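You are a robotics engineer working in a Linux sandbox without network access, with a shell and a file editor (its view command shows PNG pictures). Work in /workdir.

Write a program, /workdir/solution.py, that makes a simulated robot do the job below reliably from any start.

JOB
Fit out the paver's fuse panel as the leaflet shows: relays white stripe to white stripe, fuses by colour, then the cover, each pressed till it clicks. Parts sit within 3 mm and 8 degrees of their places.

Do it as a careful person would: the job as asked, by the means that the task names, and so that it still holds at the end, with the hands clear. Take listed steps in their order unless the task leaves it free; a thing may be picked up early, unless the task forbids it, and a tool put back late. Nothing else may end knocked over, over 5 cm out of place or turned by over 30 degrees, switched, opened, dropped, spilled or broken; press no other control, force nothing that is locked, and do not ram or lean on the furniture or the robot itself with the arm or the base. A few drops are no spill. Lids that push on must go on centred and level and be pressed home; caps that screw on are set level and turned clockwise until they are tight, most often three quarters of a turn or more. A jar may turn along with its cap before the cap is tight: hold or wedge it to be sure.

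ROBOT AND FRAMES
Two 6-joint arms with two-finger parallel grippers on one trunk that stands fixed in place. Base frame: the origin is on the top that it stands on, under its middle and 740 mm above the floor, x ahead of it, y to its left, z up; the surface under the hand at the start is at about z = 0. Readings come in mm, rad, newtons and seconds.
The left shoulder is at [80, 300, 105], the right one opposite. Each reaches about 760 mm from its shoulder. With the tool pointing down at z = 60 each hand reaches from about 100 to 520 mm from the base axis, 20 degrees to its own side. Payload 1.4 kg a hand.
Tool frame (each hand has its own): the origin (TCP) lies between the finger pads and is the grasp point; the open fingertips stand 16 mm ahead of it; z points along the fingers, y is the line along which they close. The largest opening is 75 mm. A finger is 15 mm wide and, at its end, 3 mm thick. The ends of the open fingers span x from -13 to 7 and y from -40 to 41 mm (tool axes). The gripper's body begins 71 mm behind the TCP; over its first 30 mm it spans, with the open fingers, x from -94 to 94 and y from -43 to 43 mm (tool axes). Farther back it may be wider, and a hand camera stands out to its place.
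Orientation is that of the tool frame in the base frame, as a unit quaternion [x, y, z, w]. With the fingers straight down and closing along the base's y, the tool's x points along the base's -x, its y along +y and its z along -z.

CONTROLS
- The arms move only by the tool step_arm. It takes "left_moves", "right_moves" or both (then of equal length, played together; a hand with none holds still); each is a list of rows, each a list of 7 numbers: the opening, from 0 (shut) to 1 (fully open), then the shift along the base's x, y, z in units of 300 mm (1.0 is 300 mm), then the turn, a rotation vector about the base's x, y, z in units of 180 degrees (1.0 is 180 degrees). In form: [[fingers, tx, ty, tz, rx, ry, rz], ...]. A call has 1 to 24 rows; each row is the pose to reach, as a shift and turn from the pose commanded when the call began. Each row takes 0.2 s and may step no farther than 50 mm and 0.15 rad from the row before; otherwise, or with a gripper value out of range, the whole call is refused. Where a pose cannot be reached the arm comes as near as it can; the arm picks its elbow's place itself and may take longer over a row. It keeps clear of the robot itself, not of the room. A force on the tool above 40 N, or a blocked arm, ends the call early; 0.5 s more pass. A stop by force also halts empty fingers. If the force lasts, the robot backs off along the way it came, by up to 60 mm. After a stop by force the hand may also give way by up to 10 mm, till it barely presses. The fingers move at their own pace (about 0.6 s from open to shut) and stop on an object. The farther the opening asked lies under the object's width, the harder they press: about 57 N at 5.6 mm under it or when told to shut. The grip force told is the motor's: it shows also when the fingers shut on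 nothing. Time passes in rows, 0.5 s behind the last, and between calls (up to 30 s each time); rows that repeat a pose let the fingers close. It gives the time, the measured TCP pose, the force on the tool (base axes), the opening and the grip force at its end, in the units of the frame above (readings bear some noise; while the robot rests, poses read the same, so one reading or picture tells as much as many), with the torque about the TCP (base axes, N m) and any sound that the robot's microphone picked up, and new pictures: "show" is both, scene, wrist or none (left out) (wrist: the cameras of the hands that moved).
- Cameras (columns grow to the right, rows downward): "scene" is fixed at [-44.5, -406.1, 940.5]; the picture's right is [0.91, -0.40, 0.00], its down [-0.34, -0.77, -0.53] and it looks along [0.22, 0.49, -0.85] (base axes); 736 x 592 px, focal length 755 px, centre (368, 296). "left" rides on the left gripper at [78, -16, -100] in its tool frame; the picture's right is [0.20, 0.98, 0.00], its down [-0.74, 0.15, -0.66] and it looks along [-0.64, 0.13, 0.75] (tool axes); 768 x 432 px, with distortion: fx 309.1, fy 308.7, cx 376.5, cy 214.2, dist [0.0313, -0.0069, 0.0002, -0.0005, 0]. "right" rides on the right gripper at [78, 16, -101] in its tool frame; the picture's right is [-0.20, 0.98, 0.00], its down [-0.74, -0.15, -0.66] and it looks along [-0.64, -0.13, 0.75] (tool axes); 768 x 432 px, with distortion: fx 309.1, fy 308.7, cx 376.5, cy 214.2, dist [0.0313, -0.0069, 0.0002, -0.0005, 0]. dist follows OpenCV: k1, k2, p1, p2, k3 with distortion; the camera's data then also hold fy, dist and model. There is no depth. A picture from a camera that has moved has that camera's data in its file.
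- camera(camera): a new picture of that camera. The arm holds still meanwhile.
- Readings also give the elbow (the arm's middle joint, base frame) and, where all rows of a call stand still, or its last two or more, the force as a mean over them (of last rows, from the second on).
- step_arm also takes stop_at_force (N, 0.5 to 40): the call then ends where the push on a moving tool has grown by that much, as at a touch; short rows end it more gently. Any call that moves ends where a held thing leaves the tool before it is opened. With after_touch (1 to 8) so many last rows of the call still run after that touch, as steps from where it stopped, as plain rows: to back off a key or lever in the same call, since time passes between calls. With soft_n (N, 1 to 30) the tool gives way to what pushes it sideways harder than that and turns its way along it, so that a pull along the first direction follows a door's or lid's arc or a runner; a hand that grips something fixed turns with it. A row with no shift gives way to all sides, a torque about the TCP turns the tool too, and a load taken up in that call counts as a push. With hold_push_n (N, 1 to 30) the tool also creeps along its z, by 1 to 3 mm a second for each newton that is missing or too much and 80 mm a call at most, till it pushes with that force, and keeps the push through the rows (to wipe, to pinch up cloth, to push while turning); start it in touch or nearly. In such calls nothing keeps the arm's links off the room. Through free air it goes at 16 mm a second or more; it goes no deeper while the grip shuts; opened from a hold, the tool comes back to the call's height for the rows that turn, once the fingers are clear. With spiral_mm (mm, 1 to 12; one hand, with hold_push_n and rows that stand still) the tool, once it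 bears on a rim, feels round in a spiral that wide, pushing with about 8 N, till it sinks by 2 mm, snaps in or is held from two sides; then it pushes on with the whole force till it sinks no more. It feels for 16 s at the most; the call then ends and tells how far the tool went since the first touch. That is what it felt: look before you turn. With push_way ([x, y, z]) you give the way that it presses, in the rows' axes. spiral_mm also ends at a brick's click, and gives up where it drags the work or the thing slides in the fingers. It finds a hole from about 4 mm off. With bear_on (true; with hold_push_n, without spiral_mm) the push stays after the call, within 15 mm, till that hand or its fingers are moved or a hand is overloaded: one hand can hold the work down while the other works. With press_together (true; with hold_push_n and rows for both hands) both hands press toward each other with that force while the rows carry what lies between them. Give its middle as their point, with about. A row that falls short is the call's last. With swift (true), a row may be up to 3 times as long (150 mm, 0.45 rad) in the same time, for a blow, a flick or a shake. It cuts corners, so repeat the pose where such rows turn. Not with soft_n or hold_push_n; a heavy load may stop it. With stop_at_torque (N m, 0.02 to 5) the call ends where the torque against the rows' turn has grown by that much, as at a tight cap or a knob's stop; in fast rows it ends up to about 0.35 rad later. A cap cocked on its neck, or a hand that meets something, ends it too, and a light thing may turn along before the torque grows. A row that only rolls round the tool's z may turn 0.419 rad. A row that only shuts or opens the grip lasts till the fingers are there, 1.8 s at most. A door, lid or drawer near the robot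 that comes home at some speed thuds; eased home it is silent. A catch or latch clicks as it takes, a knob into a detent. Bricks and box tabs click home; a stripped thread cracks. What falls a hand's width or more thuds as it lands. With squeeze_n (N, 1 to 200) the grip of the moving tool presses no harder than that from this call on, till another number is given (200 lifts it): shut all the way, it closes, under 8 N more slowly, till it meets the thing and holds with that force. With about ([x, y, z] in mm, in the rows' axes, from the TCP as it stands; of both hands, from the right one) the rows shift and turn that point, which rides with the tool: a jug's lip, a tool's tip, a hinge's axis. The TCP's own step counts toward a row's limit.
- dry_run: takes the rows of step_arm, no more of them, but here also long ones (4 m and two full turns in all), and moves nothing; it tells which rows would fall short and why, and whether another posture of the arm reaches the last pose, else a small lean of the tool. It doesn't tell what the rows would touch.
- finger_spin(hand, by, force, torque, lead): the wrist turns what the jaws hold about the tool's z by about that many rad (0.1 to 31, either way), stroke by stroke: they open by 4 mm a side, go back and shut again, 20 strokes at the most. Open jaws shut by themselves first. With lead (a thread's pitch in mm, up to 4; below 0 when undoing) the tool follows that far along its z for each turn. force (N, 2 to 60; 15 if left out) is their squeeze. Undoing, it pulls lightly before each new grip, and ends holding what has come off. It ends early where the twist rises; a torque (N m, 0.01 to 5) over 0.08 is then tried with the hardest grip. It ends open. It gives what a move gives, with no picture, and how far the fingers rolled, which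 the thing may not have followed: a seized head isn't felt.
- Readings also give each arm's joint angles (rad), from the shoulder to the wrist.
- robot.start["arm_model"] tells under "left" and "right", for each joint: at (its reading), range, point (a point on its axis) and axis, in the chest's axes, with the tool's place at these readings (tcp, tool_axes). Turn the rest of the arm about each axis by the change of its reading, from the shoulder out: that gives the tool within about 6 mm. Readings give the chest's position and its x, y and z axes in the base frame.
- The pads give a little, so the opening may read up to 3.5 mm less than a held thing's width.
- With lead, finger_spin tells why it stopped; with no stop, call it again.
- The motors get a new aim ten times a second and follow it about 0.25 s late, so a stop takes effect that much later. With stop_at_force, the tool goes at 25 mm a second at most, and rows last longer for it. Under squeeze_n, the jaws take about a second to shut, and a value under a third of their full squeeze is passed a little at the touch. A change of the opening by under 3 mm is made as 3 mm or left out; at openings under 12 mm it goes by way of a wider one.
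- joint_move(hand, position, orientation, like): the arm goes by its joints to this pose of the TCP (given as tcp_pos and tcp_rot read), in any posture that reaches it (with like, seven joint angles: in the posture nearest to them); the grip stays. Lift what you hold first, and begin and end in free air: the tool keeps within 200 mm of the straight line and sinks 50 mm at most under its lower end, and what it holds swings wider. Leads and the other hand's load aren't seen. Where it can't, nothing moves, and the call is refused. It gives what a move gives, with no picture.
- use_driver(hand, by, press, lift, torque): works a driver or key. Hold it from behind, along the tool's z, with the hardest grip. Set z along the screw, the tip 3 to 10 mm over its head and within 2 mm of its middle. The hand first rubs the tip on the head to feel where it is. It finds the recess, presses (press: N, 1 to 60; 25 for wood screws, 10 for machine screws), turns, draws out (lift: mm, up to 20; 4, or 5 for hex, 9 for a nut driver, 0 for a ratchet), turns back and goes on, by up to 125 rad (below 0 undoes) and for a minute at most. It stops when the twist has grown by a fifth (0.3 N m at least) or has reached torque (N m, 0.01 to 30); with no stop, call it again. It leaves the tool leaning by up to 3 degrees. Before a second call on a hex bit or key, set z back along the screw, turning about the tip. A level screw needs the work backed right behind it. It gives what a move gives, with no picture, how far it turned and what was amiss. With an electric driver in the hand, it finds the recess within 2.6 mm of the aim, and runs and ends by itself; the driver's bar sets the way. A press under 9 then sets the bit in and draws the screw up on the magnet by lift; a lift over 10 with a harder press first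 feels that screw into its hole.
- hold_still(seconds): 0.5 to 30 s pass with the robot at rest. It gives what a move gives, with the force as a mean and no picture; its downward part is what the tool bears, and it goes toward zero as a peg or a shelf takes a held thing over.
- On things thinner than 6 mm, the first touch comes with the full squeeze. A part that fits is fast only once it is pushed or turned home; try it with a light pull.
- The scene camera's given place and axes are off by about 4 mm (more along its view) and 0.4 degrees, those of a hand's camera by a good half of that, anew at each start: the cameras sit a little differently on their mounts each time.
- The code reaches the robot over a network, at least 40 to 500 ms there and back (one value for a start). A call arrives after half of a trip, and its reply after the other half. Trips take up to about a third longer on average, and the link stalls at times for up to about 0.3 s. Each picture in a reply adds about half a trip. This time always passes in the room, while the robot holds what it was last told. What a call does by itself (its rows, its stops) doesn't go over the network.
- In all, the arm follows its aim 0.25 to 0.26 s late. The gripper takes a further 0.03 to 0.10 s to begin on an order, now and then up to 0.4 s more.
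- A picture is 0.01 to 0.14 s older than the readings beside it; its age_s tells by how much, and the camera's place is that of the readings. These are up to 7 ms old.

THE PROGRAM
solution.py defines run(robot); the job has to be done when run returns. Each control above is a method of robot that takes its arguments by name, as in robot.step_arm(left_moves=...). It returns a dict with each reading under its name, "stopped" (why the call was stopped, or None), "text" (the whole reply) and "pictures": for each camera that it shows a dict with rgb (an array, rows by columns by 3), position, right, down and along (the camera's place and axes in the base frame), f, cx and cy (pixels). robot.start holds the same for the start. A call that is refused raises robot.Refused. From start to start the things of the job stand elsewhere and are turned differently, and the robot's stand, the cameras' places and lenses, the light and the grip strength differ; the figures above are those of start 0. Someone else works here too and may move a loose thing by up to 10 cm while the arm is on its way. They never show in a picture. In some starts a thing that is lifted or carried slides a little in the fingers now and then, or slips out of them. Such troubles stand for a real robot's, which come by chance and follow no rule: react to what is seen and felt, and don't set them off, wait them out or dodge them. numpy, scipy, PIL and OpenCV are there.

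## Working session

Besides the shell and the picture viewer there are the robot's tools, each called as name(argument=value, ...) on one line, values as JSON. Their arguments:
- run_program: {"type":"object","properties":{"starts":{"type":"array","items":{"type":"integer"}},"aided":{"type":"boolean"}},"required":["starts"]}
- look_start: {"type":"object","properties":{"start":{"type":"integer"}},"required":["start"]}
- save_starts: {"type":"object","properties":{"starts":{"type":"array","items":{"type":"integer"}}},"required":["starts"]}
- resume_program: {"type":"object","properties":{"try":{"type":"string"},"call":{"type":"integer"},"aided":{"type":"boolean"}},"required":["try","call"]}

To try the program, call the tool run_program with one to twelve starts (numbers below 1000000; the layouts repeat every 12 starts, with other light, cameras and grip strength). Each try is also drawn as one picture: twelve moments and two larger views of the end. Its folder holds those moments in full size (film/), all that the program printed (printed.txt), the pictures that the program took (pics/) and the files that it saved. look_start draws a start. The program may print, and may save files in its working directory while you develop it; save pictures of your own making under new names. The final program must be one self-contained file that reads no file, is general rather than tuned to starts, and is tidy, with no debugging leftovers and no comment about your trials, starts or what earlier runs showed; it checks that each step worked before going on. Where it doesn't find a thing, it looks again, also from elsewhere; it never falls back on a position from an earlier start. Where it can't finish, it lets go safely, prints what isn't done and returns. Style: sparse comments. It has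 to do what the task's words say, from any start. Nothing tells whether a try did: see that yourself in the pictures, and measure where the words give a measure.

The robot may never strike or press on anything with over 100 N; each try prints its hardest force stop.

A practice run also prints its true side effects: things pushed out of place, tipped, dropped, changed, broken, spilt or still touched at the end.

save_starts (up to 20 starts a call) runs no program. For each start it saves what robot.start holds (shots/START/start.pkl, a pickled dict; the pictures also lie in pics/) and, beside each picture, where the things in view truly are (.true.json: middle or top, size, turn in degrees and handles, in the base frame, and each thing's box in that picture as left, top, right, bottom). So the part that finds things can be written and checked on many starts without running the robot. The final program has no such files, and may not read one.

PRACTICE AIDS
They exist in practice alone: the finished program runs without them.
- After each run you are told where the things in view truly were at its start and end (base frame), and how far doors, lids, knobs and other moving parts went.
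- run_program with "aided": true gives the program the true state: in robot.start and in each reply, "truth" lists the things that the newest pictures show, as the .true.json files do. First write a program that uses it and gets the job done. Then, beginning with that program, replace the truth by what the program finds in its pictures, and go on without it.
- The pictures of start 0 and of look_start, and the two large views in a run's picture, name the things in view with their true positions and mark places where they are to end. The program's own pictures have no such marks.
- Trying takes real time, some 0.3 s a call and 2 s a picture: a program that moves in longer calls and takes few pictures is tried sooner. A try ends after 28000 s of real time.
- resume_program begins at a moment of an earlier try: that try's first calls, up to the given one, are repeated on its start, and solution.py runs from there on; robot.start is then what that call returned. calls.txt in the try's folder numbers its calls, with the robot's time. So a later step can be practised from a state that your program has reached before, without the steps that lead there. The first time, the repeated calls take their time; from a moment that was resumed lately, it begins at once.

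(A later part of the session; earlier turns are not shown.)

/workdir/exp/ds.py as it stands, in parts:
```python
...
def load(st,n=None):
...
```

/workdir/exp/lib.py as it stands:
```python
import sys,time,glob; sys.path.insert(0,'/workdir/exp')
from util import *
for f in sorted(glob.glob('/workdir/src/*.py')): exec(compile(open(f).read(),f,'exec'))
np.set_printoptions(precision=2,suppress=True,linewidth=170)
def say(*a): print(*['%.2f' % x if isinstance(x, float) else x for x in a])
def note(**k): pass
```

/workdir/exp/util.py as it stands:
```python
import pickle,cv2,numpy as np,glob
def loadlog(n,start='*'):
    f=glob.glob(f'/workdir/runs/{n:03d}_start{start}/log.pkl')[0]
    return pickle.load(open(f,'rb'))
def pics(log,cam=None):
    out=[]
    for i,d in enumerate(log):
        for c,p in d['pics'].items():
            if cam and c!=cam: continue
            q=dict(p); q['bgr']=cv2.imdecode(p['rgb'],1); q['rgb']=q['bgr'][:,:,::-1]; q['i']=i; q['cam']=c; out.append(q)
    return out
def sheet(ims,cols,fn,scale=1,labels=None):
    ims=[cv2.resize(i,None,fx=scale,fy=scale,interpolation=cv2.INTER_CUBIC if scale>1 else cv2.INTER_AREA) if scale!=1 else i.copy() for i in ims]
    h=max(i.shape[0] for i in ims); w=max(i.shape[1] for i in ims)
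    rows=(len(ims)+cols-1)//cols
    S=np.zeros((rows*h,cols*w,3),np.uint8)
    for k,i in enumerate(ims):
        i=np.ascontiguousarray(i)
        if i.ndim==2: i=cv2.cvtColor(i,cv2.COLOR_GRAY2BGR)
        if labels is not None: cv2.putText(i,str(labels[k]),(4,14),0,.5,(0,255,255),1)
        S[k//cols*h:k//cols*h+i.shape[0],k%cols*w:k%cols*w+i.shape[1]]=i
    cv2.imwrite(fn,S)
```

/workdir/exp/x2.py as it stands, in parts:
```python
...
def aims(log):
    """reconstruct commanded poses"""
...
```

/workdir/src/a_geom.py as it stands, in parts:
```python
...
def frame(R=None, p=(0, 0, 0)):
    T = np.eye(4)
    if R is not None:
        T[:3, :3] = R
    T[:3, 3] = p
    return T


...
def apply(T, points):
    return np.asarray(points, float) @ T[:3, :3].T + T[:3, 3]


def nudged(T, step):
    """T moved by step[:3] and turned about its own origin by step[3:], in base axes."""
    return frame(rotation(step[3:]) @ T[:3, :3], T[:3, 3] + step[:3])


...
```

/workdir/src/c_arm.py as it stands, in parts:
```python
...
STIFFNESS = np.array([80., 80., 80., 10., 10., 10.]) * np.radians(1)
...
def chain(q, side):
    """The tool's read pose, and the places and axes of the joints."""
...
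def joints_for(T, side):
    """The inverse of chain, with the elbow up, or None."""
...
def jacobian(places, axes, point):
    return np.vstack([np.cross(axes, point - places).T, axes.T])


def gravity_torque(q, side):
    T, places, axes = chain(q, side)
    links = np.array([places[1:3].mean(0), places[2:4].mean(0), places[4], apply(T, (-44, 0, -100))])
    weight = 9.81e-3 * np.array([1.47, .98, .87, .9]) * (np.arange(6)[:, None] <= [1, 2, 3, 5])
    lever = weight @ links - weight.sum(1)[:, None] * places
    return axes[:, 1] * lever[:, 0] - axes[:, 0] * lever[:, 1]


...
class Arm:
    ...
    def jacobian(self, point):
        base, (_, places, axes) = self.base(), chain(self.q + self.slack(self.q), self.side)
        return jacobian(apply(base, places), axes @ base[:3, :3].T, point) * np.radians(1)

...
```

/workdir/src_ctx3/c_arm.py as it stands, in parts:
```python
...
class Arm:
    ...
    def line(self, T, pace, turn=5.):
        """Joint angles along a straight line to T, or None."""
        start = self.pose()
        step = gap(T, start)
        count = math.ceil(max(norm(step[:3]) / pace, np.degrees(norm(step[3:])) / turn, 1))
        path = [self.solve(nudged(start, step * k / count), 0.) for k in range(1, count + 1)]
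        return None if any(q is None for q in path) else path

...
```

```bash
cd /workdir; awk '/^\[8[0-7][0-9]\]|^\[9[6-9][0-9]\]|^\[10[0-8][0-9]\]/' runs/020_start52/say.txt | grep -v "way round" | cut -c1-120 | sed -n 1,150p
```

```text
[801]   down 12 [-0.67 -0.88 -0.92  0.11  0.07 -0.05]
[803]   down 0 [-0.02 -1.08 -1.75 -0.06 -0.04  0.01]
[805]   pivoted [-0.71 -2.82  4.08 -0.92 -2.28  0.37] 4.40
[807] sight left reach 0.90 [ 0.43 -0.21  0.05 -0.1  -0.01 -0.  ]
[807] measure green fuse 1.12 lean 10 [-4.7  0.3 12.1] 0.99 err [-0.   0.7 -0.8] tilt 9/10
[807] == green fuse insert left 0.24 [ -0. -46.  69.] tilt 10 t=1077
[809] track green fuse 0.13 lean 11 [-4.7  0.2 12.1] 0.79 err [-1.1 -1.2 -0.7] tilt 1/1
[812]   down 30.40 [ 0.9  -2.03  0.95 -0.42 -0.3  -0.23]
[814]   down 17.40 [-0.37 -0.15  0.34 -0.02  0.01 -0.09]
[815] track green fuse 0.29 lean 11 [-4.8  0.  12.1] 0.67 err [-0.2 -1.2 -0.9] tilt 1/1
[818]   down 14.90 [-0.55 -0.1   0.09  0.06  0.12 -0.04]
[820]   push 4 [ 2.78 -3.4  11.1   0.07 -0.43 -0.2 ] None
[821]   push 8 [ 3.17 -3.55 10.66  0.02 -0.41 -0.15] None
[822]   push 11 [ 3.21 -3.55 10.26 -0.06 -0.46 -0.15] None
[823] inserted False 11.10 [ 3.83 -3.35 11.76 -0.12 -0.65 -0.11]
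[825]   down 17.40 [ 0.6   0.07 -1.14  0.24  0.37  0.03]
[826] track green fuse 0.24 lean 12 [-4.4 -0.1 11.5] 0.67 err [0.6 0.2 0.3] tilt 1/1
[833]   down 14.90 [-0.39 -0.06  0.87  0.1  -0.18  0.07]
[835]   push 4 [ 4.16 -3.03 12.01 -0.22 -0.68  0.07] None
[836]   push 8 [ 3.89 -3.46 11.5  -0.2  -0.66  0.03] None
[837]   push 11 [ 3.7  -3.36 11.29 -0.15 -0.52  0.04] None
[838] inserted False 12.01 [ 4.25 -3.29 12.49 -0.34 -0.77  0.23]
[841]   down 17.40 [-0.03  0.39 -0.46  0.18 -0.01 -0.5 ]
[842] track green fuse 0.44 lean 11 [-4.4 -0.1 11.5] 0.64 err [-0.4 -0.3 -0.1] tilt 1/0
[854]   down 14.90 [-0.27  0.32 -2.14  0.22  0.14  0.29]
[856]   push 4 [ 0.89 -1.26  9.6   0.09  0.1   0.19] None
[857]   push 8 [-0.56 -2.47  7.5   0.19  0.36 -0.12] None
[858]   push 11 [-1.13 -2.54  4.41  0.24  0.59 -0.22] None
[859]   push 14 [-0.95 -1.54  2.32  0.16  0.67 -0.13] None
[860]   push 17 [-1.31 -2.38 -1.96  0.06  0.53 -0.32] snap
[861] inserted True 9.60 [-0.82 -1.08 -0.28  0.08  0.38 -0.51]
[863] == blue fuse take left 2.53 [-178. -350.   18.] tilt 30 t=1144
[865] recheck blue fuse 0.61 [0.97 0.94 1.  ] err [0.5 0.4 0.1] tilt 90/89
[871]   down 26 [ 0.41 -0.72 -0.11 -0.07 -0.04  0.24]
[877]   down 13 [ 2.39 -4.42  3.78 -0.94 -0.56 -0.02]
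[961]   down 26 [-0.87  0.36 -0.2   0.28  0.17 -0.12]
[963]   down 13 [ 0.21 -0.14  0.38 -0.27 -0.11 -0.01]
[966]   down 0 [-0.34 -0.29 -0.11 -0.04  0.21  0.17]
[967] gripped 28.20 28.60
[968] measure green fuse 1.42 lean -2 [-0.5 -0.1  6.5] 0.78 err [-0.9  1.1  1.1] tilt 1/2
[968] == green fuse insert left 0.30 [  0. -91.  65.] tilt 3 t=1302
[970] track green fuse 0.49 lean -1 [-0.5  0.2  6.5] 0.83 err [-1.   1.9  1.4] tilt 1/2
[972]   down 30.40 [-0.17 -0.49 -2.76  0.21 -0.05 -0.35]
[974]   down 17.40 [ 0.23 -0.54  0.22  0.08 -0.05 -0.12]
[975] track green fuse 0.14 lean -1 [-0.5  0.2  6.4] 0.62 err [-0.9  1.5  0.5] tilt 0/1
[977]   down 14.90 [-0.34 -0.27 -0.56  0.21  0.08 -0.2 ]
[979]   push 4 [ 2.3  -5.04 13.17 -0.81 -0.74 -0.26] None
[980]   push 8 [ 2.84 -4.13 12.51 -0.82 -0.58 -0.1 ] None
[981]   push 11 [ 2.42 -4.86 11.92 -0.82 -0.58 -0.07] None
[982] inserted False 13.17 [ 2.21 -3.17 13.51 -0.6  -0.67 -0.25]
[986]   down 17.40 [-0.18 -0.68 -2.36 -0.09  0.23  0.03]
[987] track green fuse 0.33 lean -2 [-1.2  0.2  7.4] 0.52 err [ 0.   0.3 -1. ] tilt 1/1
[992]   down 14.90 [-0.25  0.5  -0.44  0.28 -0.18 -0.14]
[994]   push 4 [ 1.89 -5.89 11.81 -0.91 -0.52 -0.11] None
[995]   push 8 [ 1.58 -6.81 11.41 -0.95 -0.56 -0.19] None
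[996]   push 11 [ 2.18 -6.55 10.93 -1.01 -0.54 -0.07] None
[997] inserted False 11.81 [ 2.41 -4.39 12.67 -0.9  -0.62  0.03]
[1001]   down 17.40 [-1.13 -0.11 -2.7   0.23  0.31 -0.07]
[1002] track green fuse 0.30 lean -1 [-1.1  0.1  7.4] 0.58 err [-1.   0.4  0.5] tilt 1/1
[1007]   down 14.90 [-0.59 -0.02  0.44  0.19  0.09 -0.19]
[1009]   push 4 [ 2.59 -4.31 11.78 -0.72 -0.27 -0.31] None
[1010]   push 8 [ 2.59 -4.48 11.04 -0.7  -0.21 -0.26] None
[1011]   push 11 [ 2.68 -4.76 10.51 -0.7  -0.21 -0.23] None
[1012] inserted False 11.78 [ 2.71 -2.44 12.37 -0.64 -0.42 -0.35]
[1015]   down 17.40 [ 0.02 -0.99  0.92  0.21 -0.25  0.08]
[1016] track green fuse 0.15 lean -1 [-1.1  0.1  7.3] 0.61 err [-1.4  0.9 -0.2] tilt 1/1
[1019]   down 14.90 [ 0.27  0.55 -0.31  0.06  0.18  0.02]
[1021]   push 4 [ 0.67 -6.45 12.33 -0.79 -0.32 -0.5 ] None
[1022]   push 8 [ 0.48 -6.79 11.54 -0.79 -0.24 -0.46] None
[1023]   push 11 [ 1.32 -6.31 11.01 -0.81 -0.22 -0.33] None
[1024] inserted False 12.33 [ 1.48 -5.95 12.52 -0.7  -0.29 -0.32]
[1027] == green fuse insert left 1.45 [  0. -90.  66.] tilt 2 t=1385
[1029] track green fuse 0.12 lean -1 [-1.4  0.2  7.6] 0.80 err [ 0.4 -0.3 -0.4] tilt 0/1
[1031]   down 30.40 [ 0.27 -1.28 -1.86  0.09  0.21  0.06]
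[1033]   down 17.40 [ 0.43 -0.56 -2.47  0.18  0.09 -0.06]
[1034] track green fuse 0.09 lean -1 [-1.4  0.2  7.6] 0.57 err [-0.6  0.4 -0.2] tilt 1/1
[1037]   down 14.90 [-0.2   0.05 -0.37  0.05  0.23 -0.17]
[1039]   push 4 [ 1.99 -3.77 11.93 -0.58 -0.37 -0.35] None
[1040]   push 8 [ 1.88 -4.05 11.19 -0.59 -0.31 -0.3 ] None
[1041]   push 11 [ 1.87 -3.99 10.79 -0.6  -0.23 -0.25] None
[1042] inserted False 11.93 [ 2.39 -2.31 12.25 -0.42 -0.36 -0.32]
[1045]   down 17.40 [-0.18  0.22 -0.89  0.2   0.19 -0.02]
[1046] track green fuse 0.25 lean -1 [-1.5  0.3  7.5] 0.57 err [-0.1  0.  -0.6] tilt 0/0
[1056]   down 14.90 [ 0.92 -0.3   0.31 -0.38  0.07  0.21]
[1058]   push 4 [ 1.89 -4.63 11.81 -0.61 -0.28 -0.17] None
[1059]   push 8 [ 2.11 -4.97 11.03 -0.61 -0.28 -0.13] None
[1060]   push 11 [ 1.53 -5.57 10.79 -0.65 -0.15 -0.19] None
[1061] inserted False 11.81 [ 1.57 -4.43 12.32 -0.55 -0.33 -0.29]
[1065]   down 17.40 [ 3.84 -5.02  5.06 -0.66 -1.08 -0.26]
[1066] track green fuse 0.18 lean -1 [-1.4  0.1  7.5] 0.52 err [-1.5 -0.4  0.3] tilt 1/2
[1072]   down 14.90 [ 0.03 -0.15 -0.36  0.16  0.08  0.07]
[1074]   push 4 [ 0.33 -2.66  9.42 -0.16 -0.15 -0.13] None
[1075]   push 8 [-0.28 -2.81  7.38 -0.15  0.15 -0.08] None
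[1076]   push 11 [-1.24 -3.56  3.84  0.08  0.48 -0.21] None
[1077]   push 14 [-0.84 -3.62  2.34  0.04  0.44 -0.39] None
[1078]   push 17 [-1.09 -3.53  0.94  0.04  0.44 -0.39] None
[1079]   push 20 [-0.9  -3.47 -3.34 -0.08  0.4  -0.38] snap
[1080] inserted True 9.42 [-0.15 -1.06 -0.57 -0.04  0.04 -0.47]
[1082] == red fuse take right 2.31 [ -43. -282.   17.] tilt 0 t=450
```

```bash
cd /workdir; cat > exp/aims.py <<'E'
exec(open('/workdir/exp/lib.py').read())
def track(log):
    cmd={}; out={}
    for i,d in enumerate(log):
        name,kw=d['call']
        if 'refused' in d: continue
        if name=='joint_move':
            h=kw['hand']; cmd[h]=frame(Rotation.from_quat(kw['orientation']).as_matrix(),kw['position'])
        elif name=='step_arm':
            h='left' if 'left_moves' in kw else 'right'; m=np.array(kw[h+'_moves'][-1])
            cmd[h]=nudged(cmd[h],np.r_[m[1:4]*300,m[4:]*np.pi])
        else: continue
        side=1 if h=='left' else -1
        T=frame(Rotation.from_quat(d[h+'_tcp_rot']).as_matrix(),d[h+'_tcp_pos'])
        q=joints_for(T,side); a=joints_for(cmd[h],side)
        if q is None or a is None: continue
        out[i]=dict(h=h,q=q,aim=a,T=T,F=np.array(d[h+'_force']),t=d['time_s'],rows=len(kw.get(h+'_moves',[])))
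    return out
if sys.argv[0].endswith('aims.py'):
    n,st=sys.argv[1].split(':'); log=loadlog(int(n),st); tr=track(log)
    for a in sys.argv[2:]:
        lo,hi=map(int,a.split('-')); last=None
        for i in range(lo,hi+1):
            if i in tr:
                r=tr[i]
                if last: print(i,r['h'][0],r['rows'],'tip',apply(r['T'],(0,0,40)).round(1),'dq',(r['q']-last['q']).round(2),'off',(r['aim']-r['q']).round(2),'F',r['F'].round())
                else: print(r['q'].round())
                last=r
E
python exp/aims.py 20:52 970-997 1046-1075
```

```text
[ 46.  28.  72.  80.  90. -37.]
971 l 4 tip [326.7  55.7  55.2] dq [-0.04 -0.02  3.95 -4.33 -0.66 -0.04] off [-0.67 -1.63  1.38 -1.66 -1.15 -1.3 ] F [ 6. -7.  3.]
972 l 2 tip [323.1  60.6  53.8] dq [ 0.07 -0.4   1.08  0.26  0.27 -0.41] off [-0.35 -1.78  0.89  0.96  0.66 -1.14] F [ 4. -6.  1.]
973 l 3 tip [327.3  56.   46.2] dq [-0.17  0.04  1.44 -2.77 -0.36 -0.01] off [-0.59 -1.82  1.68 -2.04 -1.07  0.84] F [ 5. -8.  3.]
974 l 2 tip [322.8  59.6  43.8] dq [0.1  0.05 0.64 0.46 0.02 0.26] off [-0.39 -0.67  1.79  0.49 -0.61  0.82] F [ 2. -2.  1.]
975 l 2 tip [322.7  59.7  43.8] dq [-0.01 -0.02  0.02 -0.01 -0.    0.15] off [-0.37 -0.65  1.77  0.5  -0.61  0.68] F [ 2. -2.  1.]
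976 l 2 tip [327.5  55.6  43.3] dq [-0.13 -0.04 -0.03 -1.21 -0.13 -0.44] off [-0.61 -1.18  1.67 -1.94 -1.1  -1.01] F [ 4. -5.  2.]
977 l 2 tip [322.6  59.8  40.6] dq [ 0.11  0.12  0.63  0.63  0.01 -0.06] off [-0.37 -0.68  1.69  0.52 -0.57 -0.52] F [ 3. -3.  1.]
978 l 4 tip [326.5  55.7  39.4] dq [-0.08 -0.25  0.44 -1.57 -0.12  0.09] off [-0.59 -0.9   1.68 -2.19 -0.96  0.71] F [ 6. -8.  5.]
979 l 4 tip [324.8  54.1  38.2] dq [ 0.36  0.13  0.09 -0.11 -0.01  0.04] off [-0.18  2.05  1.53 -1.26 -1.46 -0.04] F [2. 0. 8.]
980 l 4 tip [325.   54.8  37.6] dq [-0.17  0.06  0.05 -0.   -0.12 -0.01] off [ 0.02  2.95  2.14 -2.18 -2.1  -0.08] F [-3.  3. 10.]
981 l 4 tip [324.6  54.3  37.2] dq [ 0.09  0.03  0.05 -0.08  0.    0.09] off [-0.05  3.66  2.68 -2.94 -2.55 -0.23] F [-2.  1. 13.]
982 l 4 tip [325.   55.5  38.7] dq [-0.04 -0.04 -0.24  0.42  0.22 -0.13] off [-0.08  0.95  0.99 -0.69 -0.63  0.04] F [-3.  4.  2.]
983 l 3 tip [327.8  53.2  50.1] dq [-0.09 -0.35 -2.2   1.63 -0.04  0.  ] off [ 0.01 -0.98 -0.51  0.7  -0.58  0.04] F [ 0.  1. -4.]
984 l 3 tip [327.8  56.6  49.4] dq [-0.33  0.12  0.05  0.4   0.07 -0.01] off [-0.52 -1.2   2.28  0.38 -0.65  0.05] F [ 4. -5.  2.]
985 l 2 tip [320.6  62.1  42.7] dq [ 0.    0.07  1.65  0.09 -0.37 -0.01] off [-0.28 -0.69  1.89  0.24 -0.85  0.06] F [ 3. -4.  2.]
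986 l 2 tip [323.5  60.1  42.5] dq [ 0.05  0.04 -0.09 -0.62  0.28  0.06] off [-0.33 -0.63  0.59 -2.26  0.71  0.01] F [-0.  1. -2.]
987 l 2 tip [323.6  60.   42.6] dq [-0.    0.03 -0.07  0.04  0.   -0.  ] off [-0.33 -0.66  0.66 -2.3   0.71  0.01] F [-1.  2. -1.]
988 l 2 tip [325.3  54.3  46.5] dq [ 0.58  0.52 -1.72  0.64  0.27  0.1 ] off [0.31 1.01 0.28 0.41 0.91 0.77] F [-6.  6. -2.]
989 l 2 tip [326.7  54.   46.5] dq [ 0.09 -0.04  0.06 -0.33  0.49  0.57] off [ 0.03  0.6   2.2  -2.18  0.68  0.45] F [ 2. -0.  3.]
990 l 2 tip [320.8  62.2  40.4] dq [-0.35  0.1   1.53  0.42 -0.28 -0.43] off [-0.76  0.48  2.04  0.28 -1.13 -1.1 ] F [-0. -1.  3.]
991 l 2 tip [323.3  60.4  40.2] dq [ 0.06 -0.05  0.05 -0.66  0.28  0.14] off [-0.32  0.53  0.43 -2.05  0.76  0.6 ] F [-4.  5. -1.]
992 l 2 tip [322.5  62.3  40.6] dq [-0.05 -0.04  0.04  0.36  0.09 -0.05] off [-0.27  0.58  0.39  0.43  0.84  0.37] F [-5.  5. -3.]
993 l 4 tip [325.9  55.8  38.7] dq [-0.15  0.16 -0.09 -1.4  -0.81  0.01] off [-0.57  0.94  1.75 -1.99 -0.68  0.36] F [-2. -1.  2.]
994 l 4 tip [324.5  54.3  38.2] dq [ 0.33  0.    0.11 -0.11 -0.    0.  ] off [-0.13  1.92  1.68 -1.27 -1.2  -0.19] F [-0.  1.  6.]
995 l 4 tip [324.3  53.7  37.5] dq [ 0.08  0.08  0.03 -0.12 -0.    0.08] off [-0.18  2.81  2.45 -2.32 -1.97 -0.35] F [ 2. -2. 12.]
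996 l 4 tip [324.5  53.8  37. ] dq [-0.03  0.02  0.08 -0.1   0.   -0.03] off [-0.12  3.51  2.9  -3.05 -2.57 -0.37] F [-1.  1. 14.]
997 l 4 tip [325.1  55.2  38.7] dq [-0.14 -0.15 -0.15  0.31  0.11 -0.06] off [-0.06  0.91  1.12 -0.57 -0.4  -0.13] F [-0.  1.  3.]
[ 46.  27.  80.  73.  89. -37.]
1047 l 2 tip [321.2  57.3  43.7] dq [ 0.65 -0.03  0.05 -0.21  0.59  0.08] off [-0.03 -0.64  1.19 -2.29  0.69  0.7 ] F [1. 1. 1.]
1048 l 2 tip [326.5  59.7  43.4] dq [-0.98  0.   -0.02 -0.45 -0.19 -0.17] off [-0.42 -0.63  1.6  -2.09  0.57  0.97] F [ 2. -4.  3.]
1049 l 2 tip [323.5  59.2  43.3] dq [ 0.05  0.07 -0.08  0.42 -0.61  0.04] off [-0.32 -0.7   2.03  0.38 -0.8   0.36] F [ 4. -3.  1.]
1050 l 2 tip [321.1  62.9  40.1] dq [ 0.03 -0.14  1.06 -0.22  0.29  0.03] off [-0.28 -0.53  1.3   0.43  0.94  0.69] F [ 3. -4.  1.]
1051 l 2 tip [326.6  59.1  45.9] dq [ 0.11  0.04 -1.5   0.24  0.55  0.11] off [-0.38 -0.57 -0.18  0.3   0.54  0.25] F [-3.  3. -4.]
1052 l 2 tip [326.6  56.9  45.2] dq [-0.02  0.07 -0.02 -0.31 -0.44 -0.01] off [-0.24 -0.63  1.78 -2.01 -0.83  0.68] F [ 2. -2.  1.]
1053 l 2 tip [321.2  62.3  41.1] dq [-0.05  0.    1.13  0.35 -0.12  0.03] off [-0.19 -0.64  1.51  0.27 -0.88  0.35] F [ 3. -4.  3.]
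1054 l 2 tip [326.3  57.2  45.2] dq [-0.07 -0.12 -0.98 -0.4  -0.11 -0.14] off [-0.12 -0.51 -0.38 -1.91 -0.35  0.45] F [-2.  3. -3.]
1055 l 2 tip [324.3  57.6  45.3] dq [ 0.15 -0.01  0.04  0.31 -0.03  0.07] off [-0.28 -0.5   1.58  0.27 -0.89  0.3 ] F [ 3. -2.  1.]
1056 l 2 tip [324.5  60.3  42.4] dq [-0.2   0.05  0.65 -0.34  0.2   0.04] off [-0.08 -0.55  1.75 -1.92  1.02  0.67] F [ 4. -3.  2.]
1057 l 4 tip [325.2  55.1  40.3] dq [ 0.57  0.34 -0.08 -0.82  0.16  0.09] off [ 0.37  0.9   2.07 -2.22  0.9   0.58] F [1. 0. 4.]
1058 l 4 tip [324.4  55.3  38.1] dq [-0.07  0.26  0.13 -0.07 -0.26 -0.07] off [-0.09  1.6   1.79 -1.26 -1.22 -0.07] F [-3.  2.  5.]
1059 l 4 tip [324.5  54.8  37.3] dq [ 0.04  0.12  0.01 -0.13  0.    0.04] off [-0.09  2.48  2.8  -2.49 -1.94 -0.2 ] F [ 0.  0. 11.]
1060 l 4 tip [324.3  54.6  36.9] dq [-0.02  0.13 -0.1   0.07 -0.12 -0.02] off [-0.05  3.09  3.5  -3.43 -2.33 -0.23] F [ 1. -1. 14.]
1061 l 4 tip [324.7  55.4  38.7] dq [-0.06 -0.23 -0.08  0.2   0.12 -0.06] off [-0.06  0.55  1.59 -0.97 -0.32  0.01] F [ 3. -0.  4.]
1062 l 3 tip [328.9  50.9  52.6] dq [ 0.06 -0.18 -3.05  1.97  0.1   0.07] off [-0.13 -1.17  0.4   0.2  -0.43 -0.06] F [-0.  3. -3.]
1063 l 3 tip [327.1  57.1  46.1] dq [-0.32 -0.06  1.73 -0.61  0.26 -0.16] off [-0.72 -1.68  2.19 -2.04  0.81 -1.11] F [ 5. -6.  2.]
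1064 l 2 tip [322.8  62.5  39.7] dq [ 0.12 -0.03  1.73 -0.4   0.36 -0.04] off [-0.38 -2.28  1.83 -1.77  0.78 -0.58] F [ 6. -6.  0.]
1065 l 2 tip [327.1  57.8  49.6] dq [ 0.01 -0.62 -1.57  0.47  0.02  0.17] off [-0.32 -2.21  0.14  0.29  0.85  0.7 ] F [ 0.  1. -4.]
1066 l 2 tip [327.4  57.7  49.8] dq [-0.02 -0.08  0.06 -0.09  0.01 -0.02] off [-0.3  -2.13  0.08  0.39  0.84  0.72] F [ 1. -1. -4.]
1067 l 3 tip [326.3  58.1  43.1] dq [-0.15  0.76  0.47 -0.45 -0.41  0.01] off [-0.59  0.79  1.71 -1.79 -0.75  0.71] F [-1.  0.  2.]
1068 l 2 tip [321.4  64.2  39.7] dq [ 0.07 -0.12  1.2   0.33  0.35  0.23] off [-0.31 -1.3   1.42  0.24  0.79  0.56] F [ 5. -5.  2.]
1069 l 2 tip [327.4  58.7  46.5] dq [-0.01  0.08 -1.88  0.31  0.12 -0.01] off [-0.26 -0.69  0.14  0.21  0.81  0.29] F [-3.  3. -3.]
1070 l 2 tip [325.6  58.3  44.2] dq [ 0.14 -0.1   0.67 -0.47 -0.24 -0.19] off [-0.39 -1.29  1.74 -1.98 -0.91 -1.09] F [ 7. -6.  3.]
1071 l 2 tip [322.6  63.2  41.9] dq [-0.13  0.07  0.6   0.49  0.14  0.03] off [-0.2  -0.66  1.77  0.12  0.96 -0.58] F [ 4. -4.  1.]
1072 l 2 tip [323.7  62.1  41.7] dq [ 0.02 -0.02  0.03 -0.35  0.03  0.02] off [-0.22 -1.32  2.02 -2.13  0.4  -0.6 ] F [ 4. -5.  2.]
1073 l 4 tip [325.4  59.8  37.5] dq [ 0.02  0.05  0.79 -1.42 -0.07 -0.14] off [-0.24 -1.21  1.38 -1.96  0.47 -0.99] F [ 6. -6.  2.]
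1074 l 4 tip [323.2  58.8  35.7] dq [ 0.21  0.23  0.09  0.   -0.26  0.13] off [-0.12  1.7   1.81 -1.82 -1.44 -0.14] F [1. 0. 5.]
1075 l 4 tip [322.3  58.6  33.7] dq [-0.01  0.17  0.21 -0.17 -0.25 -0.01] off [-0.08  2.5   2.41 -2.76 -1.94 -0.22] F [-2.  2.  8.]
```

```bash
cd /workdir; cat > exp/p1.py <<'E'
exec(open('/workdir/exp/aims.py').read())
import re
D={}
for st in (48,49,51,52,53,54,55,56,57,58,59):
    log=loadlog(20,st); tr=track(log)
    say_=open('/workdir/runs/020_start%d/say.txt'%st).read()
    bad=set()
    for m in re.finditer(r'^\[(\d+)\]\s+(push|pivoted|inserted|pressed|gripped)',say_,re.M):
        k=int(m.group(1)); bad|={k,k-1} if m.group(2)!='pivoted' else {k,k-1}
    for h in ('left','right'):
        ks=[k for k in sorted(tr) if tr[k]['h']==h]; side=1 if h=='left' else -1
        rows=[]
        for a,b in zip(ks,ks[1:]):
            r,l=tr[b],tr[a]
            if log[b]['call'][0]!='step_arm': continue
            mv=np.array(log[b]['call'][1][h+'_moves'])
            base=chain(l['aim'],side)[0]
            path=[joints_for(nudged(base,np.r_[m[1:4]*300,m[4:]*np.pi]),side) for m in mv]
            if any(p is None for p in path): continue
            path=np.array([l['aim']]+path)
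            hold=int((np.abs(mv[:,1:]-mv[-1,1:]).max(1)<1e-9).sum())-1
            rows.append(dict(i=b,q=r['q'],q0=l['q'],aim=r['aim'],aim0=l['aim'],path=path,hold=hold,contact=b in bad,g=gravity_torque(r['q'],side),z=r['T'][2,3],w=log[b][h+'_width'],F=r['F'],t=r['t']))
        D[st,h]=rows
pickle.dump(D,open('/tmp/play.pkl','wb'))
E
python exp/p1.py; cat > exp/p2.py <<'E'
exec(open('/workdir/exp/lib.py').read())
D=pickle.load(open('/tmp/play.pkl','rb'))
for key,rows in D.items():
    s=''
    for j in range(6):
        up=[r['aim'][j]-r['q'][j] for r in rows if not r['contact'] and len(r['path'])<8 and r['q'][j]-r['q0'][j]>.35]
        dn=[r['aim'][j]-r['q'][j] for r in rows if not r['contact'] and len(r['path'])<8 and r['q'][j]-r['q0'][j]<-.35]
        mad=lambda v:1.48*np.median(np.abs(v-np.median(v))) if len(v) else 0
        s+=' | %5.2f %5.2f ±%.2f'%(np.median(up),np.median(dn),(mad(up)+mad(dn))/2)
    print(key[0],key[1][0],s)
E
python exp/p2.py
```

```text
48 l  |  0.49 -0.31 ±0.10 |  0.94 -1.50 ±0.27 |  0.97 -1.11 ±0.23 |  1.15 -1.37 ±0.28 |  0.86 -0.86 ±0.13 |  0.86 -0.63 ±0.16
48 r  |  0.53 -0.31 ±0.22 |  1.20 -0.70 ±0.49 |  0.88 -1.20 ±0.15 |  1.31 -1.62 ±0.34 |  1.04 -1.05 ±0.19 |  1.13 -0.64 ±0.41
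49 l  |  0.43 -0.46 ±0.11 |  0.75 -1.06 ±0.41 |  0.76 -1.10 ±0.24 |  1.28 -1.21 ±0.24 |  1.10 -1.09 ±0.17 |  0.52 -0.74 ±0.21
49 r  |  0.38 -0.42 ±0.11 |  1.08 -1.85 ±0.27 |  1.11 -1.05 ±0.29 |  1.10 -1.60 ±0.36 |  0.98 -0.94 ±0.16 |  0.77 -0.73 ±0.16
51 l  |  0.47 -0.38 ±0.13 |  1.04 -1.31 ±0.32 |  0.66 -1.56 ±0.33 |  1.38 -1.08 ±0.28 |  0.85 -0.78 ±0.17 |  0.67 -0.73 ±0.17
51 r  |  0.19 -0.39 ±0.13 |  0.74 -0.79 ±0.18 |  0.66 -0.93 ±0.22 |  1.16 -1.38 ±0.21 |  0.73 -0.79 ±0.20 |  0.59 -0.76 ±0.14
52 l  |  0.22 -0.56 ±0.26 |  0.79 -1.41 ±0.35 |  1.45 -0.66 ±0.59 |  0.74 -1.77 ±0.49 |  0.75 -0.92 ±0.18 |  0.65 -0.95 ±0.24
52 r  |  0.36 -0.38 ±0.09 |  1.35 -1.76 ±0.26 |  0.77 -1.27 ±0.32 |  1.10 -1.43 ±0.34 |  1.02 -1.00 ±0.17 |  0.73 -0.67 ±0.21
53 l  |  0.41 -0.40 ±0.24 |  0.86 -0.81 ±0.21 |  0.70 -0.94 ±0.21 |  1.20 -1.37 ±0.23 |  0.82 -0.92 ±0.25 |  0.58 -0.74 ±0.15
53 r  |  0.39 -0.52 ±0.14 |  0.93 -1.56 ±0.46 |  0.99 -1.37 ±0.25 |  0.97 -1.01 ±0.27 |  1.08 -1.00 ±0.17 |  0.52 -0.73 ±0.14
54 l  |  0.31 -0.36 ±0.19 |  0.71 -1.32 ±0.41 |  0.93 -0.95 ±0.33 |  1.02 -1.18 ±0.30 |  1.05 -0.94 ±0.15 |  0.70 -0.95 ±0.20
54 r  |  0.45 -0.32 ±0.11 |  1.38 -1.89 ±0.36 |  0.81 -0.89 ±0.39 |  1.07 -1.38 ±0.43 |  1.10 -0.91 ±0.12 |  0.75 -0.68 ±0.24
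55 l  |  0.50 -0.36 ±0.13 |  0.79 -1.23 ±0.30 |  0.93 -1.64 ±0.26 |  1.53 -1.31 ±0.19 |  0.97 -0.98 ±0.12 |  0.93 -0.95 ±0.29
55 r  |  0.35 -0.45 ±0.19 |  1.22 -1.72 ±0.35 |  0.90 -1.13 ±0.32 |  1.24 -1.38 ±0.33 |  0.91 -1.02 ±0.17 |  0.55 -0.55 ±0.16
56 l  |  0.41 -0.38 ±0.12 |  0.82 -1.32 ±0.33 |  0.79 -1.40 ±0.25 |  1.33 -1.05 ±0.30 |  0.93 -0.91 ±0.13 |  0.69 -0.82 ±0.16
56 r  |  0.43 -0.39 ±0.08 |  1.26 -1.57 ±0.32 |  0.86 -1.21 ±0.25 |  1.08 -1.04 ±0.30 |  1.07 -1.12 ±0.17 |  0.77 -0.80 ±0.19
57 l  |  0.36 -0.46 ±0.13 |  0.97 -1.14 ±0.41 |  0.76 -1.26 ±0.37 |  1.55 -1.43 ±0.29 |  0.76 -0.86 ±0.17 |  0.63 -0.81 ±0.20
57 r  |  0.47 -0.27 ±0.11 |  1.13 -1.38 ±0.24 |  0.74 -1.30 ±0.29 |  1.47 -1.42 ±0.32 |  0.80 -0.82 ±0.10 |  0.89 -0.74 ±0.14
58 l  |  0.33 -0.51 ±0.21 |  1.03 -1.11 ±0.16 |  0.66 -1.31 ±0.32 |  1.26 -1.39 ±0.34 |  0.84 -0.82 ±0.27 |   nan -0.83 ±0.17
58 r  |  0.50 -0.48 ±0.11 |  1.05 -1.50 ±0.33 |  1.06 -1.08 ±0.34 |  0.93 -1.39 ±0.27 |  0.87 -0.75 ±0.12 |  0.56 -0.60 ±0.21
59 l  |  0.36 -0.35 ±0.11 |  1.08 -1.11 ±0.33 |  0.74 -1.28 ±0.10 |  0.99 -0.99 ±0.21 |  0.90 -0.89 ±0.15 |  0.77 -1.03 ±0.25
59 r  |  0.45 -0.24 ±0.15 |  0.92 -1.14 ±0.32 |  0.88 -1.19 ±0.23 |  1.34 -1.55 ±0.27 |  0.95 -0.87 ±0.16 |  0.92 -0.72 ±0.23
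numpy/_core/fromnumeric.py:3860: RuntimeWarning: Mean of empty slice.
  return _methods._mean(a, axis=axis, dtype=dtype,
numpy/_core/_methods.py:144: RuntimeWarning: invalid value encountered in scalar divide
  ret = ret.dtype.type(ret / rcount)
```

```bash
cd /workdir; cat > exp/p3.py <<'E'
exec(open('/workdir/exp/lib.py').read())
D=pickle.load(open('/tmp/play.pkl','rb'))
ims=[]
for key in [(int(a[:-1]),'left' if a[-1]=='l' else 'right') for a in sys.argv[1:]]:
    rows=D[key]
    for j in (1,2,3):
        im=np.full((170,620,3),255,np.uint8); n=rows[-1]['i']
        for v in (-2,-1,0,1,2): cv2.line(im,(0,int(85-v*30)),(620,int(85-v*30)),(200,200,200) if v else (0,0,0))
        for k in range(0,n,100): cv2.line(im,(int(k/n*610),160),(int(k/n*610),170),(0,0,0))
        for r in rows:
            d=r['q'][j]-r['q0'][j]
            if not r['contact'] and len(r['path'])<8 and abs(d)>.35:
                cv2.circle(im,(int(r['i']/n*610),int(85-30*(r['aim'][j]-r['q'][j]))),2,(0,0,255) if d>0 else (255,0,0),-1)
        cv2.putText(im,'%s %s j%d n=%d'%(key[0],key[1],j,n),(4,12),0,.4,(0,0,0)); ims.append(im)
sheet(ims,3,'v/a.png',1)
E
python exp/p3.py 52l 54r 48r 57l 51l
```

```text
(no output)
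```

View /workdir/v/a.png

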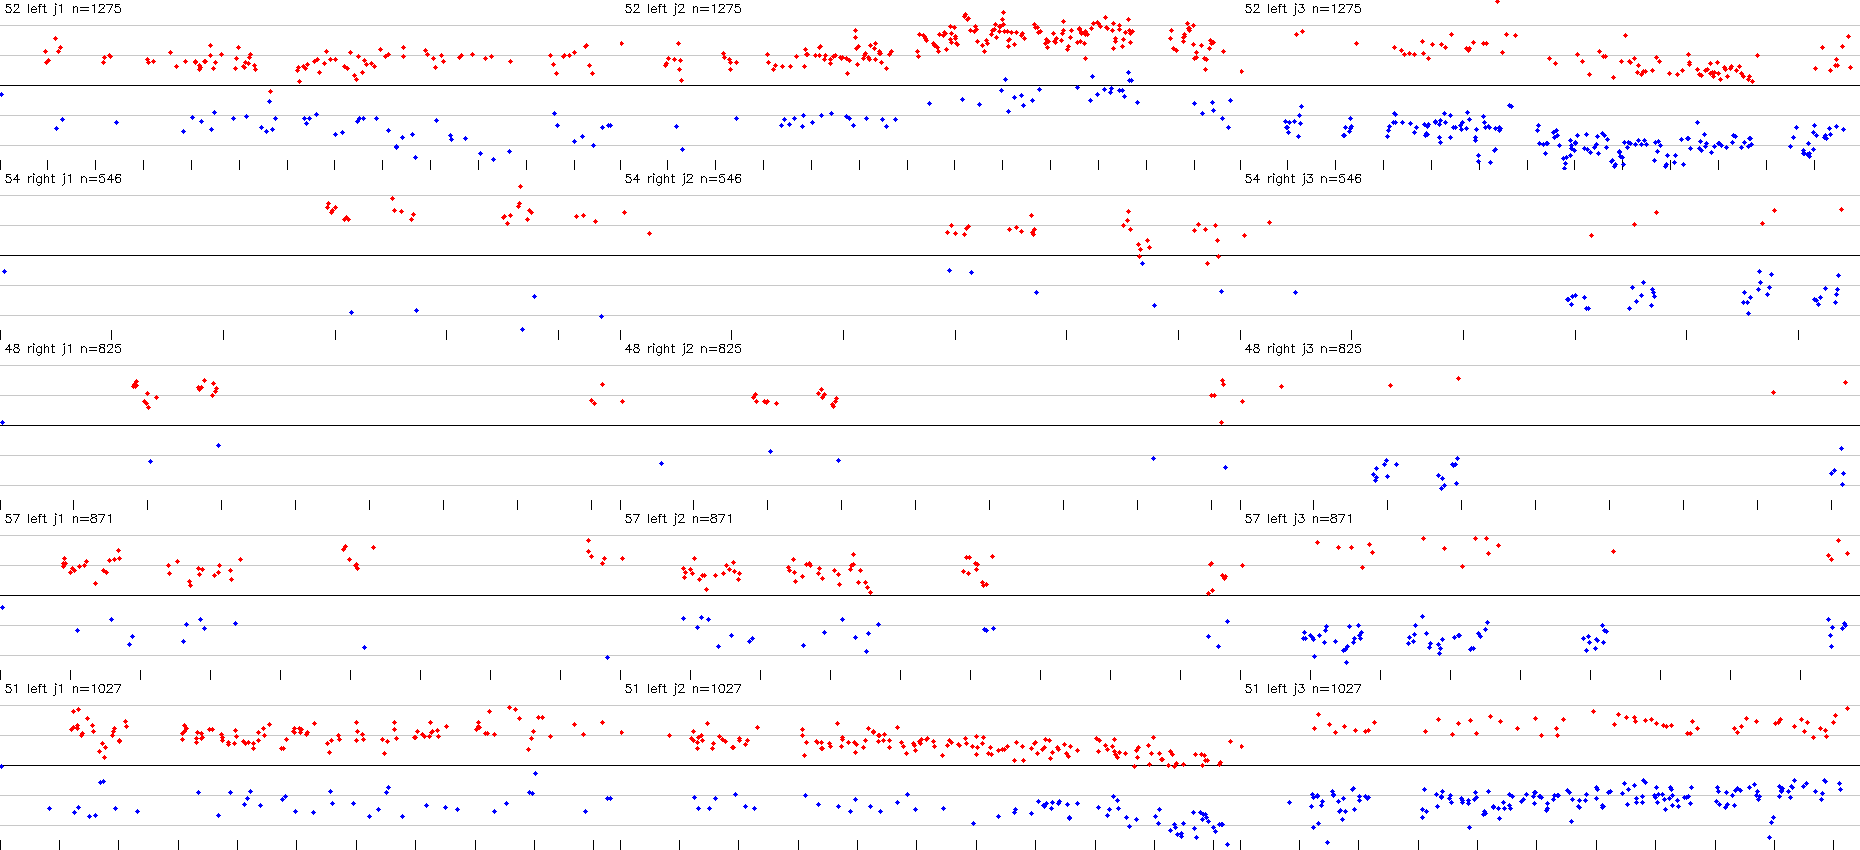

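```bash
cd /workdir; cat > exp/p4.py <<'E'
exec(open('/workdir/exp/aims.py').read())
ims=[]
for a in sys.argv[1:]:
    st=int(a[:-1]); h='left' if a[-1]=='l' else 'right'; side=1 if h=='left' else -1
    log=loadlog(20,st); tr=track(log); ks=[k for k in tr if tr[k]['h']==h]
    X=[];Y=[];Js=[]
    for k in ks:
        r=tr[k]; T,pl,ax=chain(r['q'],side); J=jacobian(pl,ax,T[:3,3]); Js.append(J*np.radians(1))
        tau=J.T@np.r_[r['F']*1e-3,log[k][h+'_moment']]
        X.append(r['aim']-r['q']); Y.append(-tau/STIFFNESS)
    X,Y=np.array(X),np.array(Y)
    print(a,'slope',[np.polyfit(X[:,j],Y[:,j],1).round(2) for j in range(6)],'resets',[k for k in ks if log[k]['call'][0]=='joint_move'])
    C=np.einsum('nij,nj->ni',np.array(Js),X-Y)
    for j in (0,1,2):
        im=np.full((170,620,3),255,np.uint8); n=ks[-1]
        for v in (-2,-1,0,1,2): cv2.line(im,(0,int(85-v*30)),(620,int(85-v*30)),(200,200,200) if v else (0,0,0))
        for k in range(0,n,100): cv2.line(im,(int(k/n*610),160),(int(k/n*610),170),(0,0,0))
        for k,x,y in zip(ks,X,Y): cv2.circle(im,(int(k/n*610),int(85-30*(x-y)[j+1])),1,(0,0,255),-1)
        cv2.putText(im,'%s j%d n=%d'%(a,j+1,n),(4,12),0,.4,(0,0,0)); ims.append(im)
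sheet(ims,3,'v/a.png',1)
E
python exp/p4.py 52l 51l 57l 55l 53l
```

```text
52l slope [array([0.44, 0.07]), array([0.62, 0.43]), array([ 0.98, -0.37]), array([-0.35,  0.96]), array([0.81, 0.26]), array([0.51, 0.22])] resets [1]
51l slope [array([ 0.56, -0.  ]), array([ 0.77, -0.06]), array([1.02, 0.18]), array([-0.76, -0.61]), array([ 0.64, -0.13]), array([ 0.62, -0.01])] resets [1]
57l slope [array([ 0.39, -0.01]), array([ 0.67, -0.  ]), array([ 0.97, -0.12]), array([-0.44, -1.55]), array([0.57, 0.15]), array([0.59, 0.06])] resets [1]
55l slope [array([ 0.47, -0.01]), array([0.84, 0.13]), array([0.97, 0.05]), array([0.21, 0.02]), array([0.79, 0.03]), array([0.57, 0.  ])] resets [1]
53l slope [array([0.65, 0.01]), array([0.1 , 0.03]), array([ 1.08, -0.06]), array([ 0.39, -0.27]), array([-0.13,  0.06]), array([0.41, 0.02])] resets [1]
```

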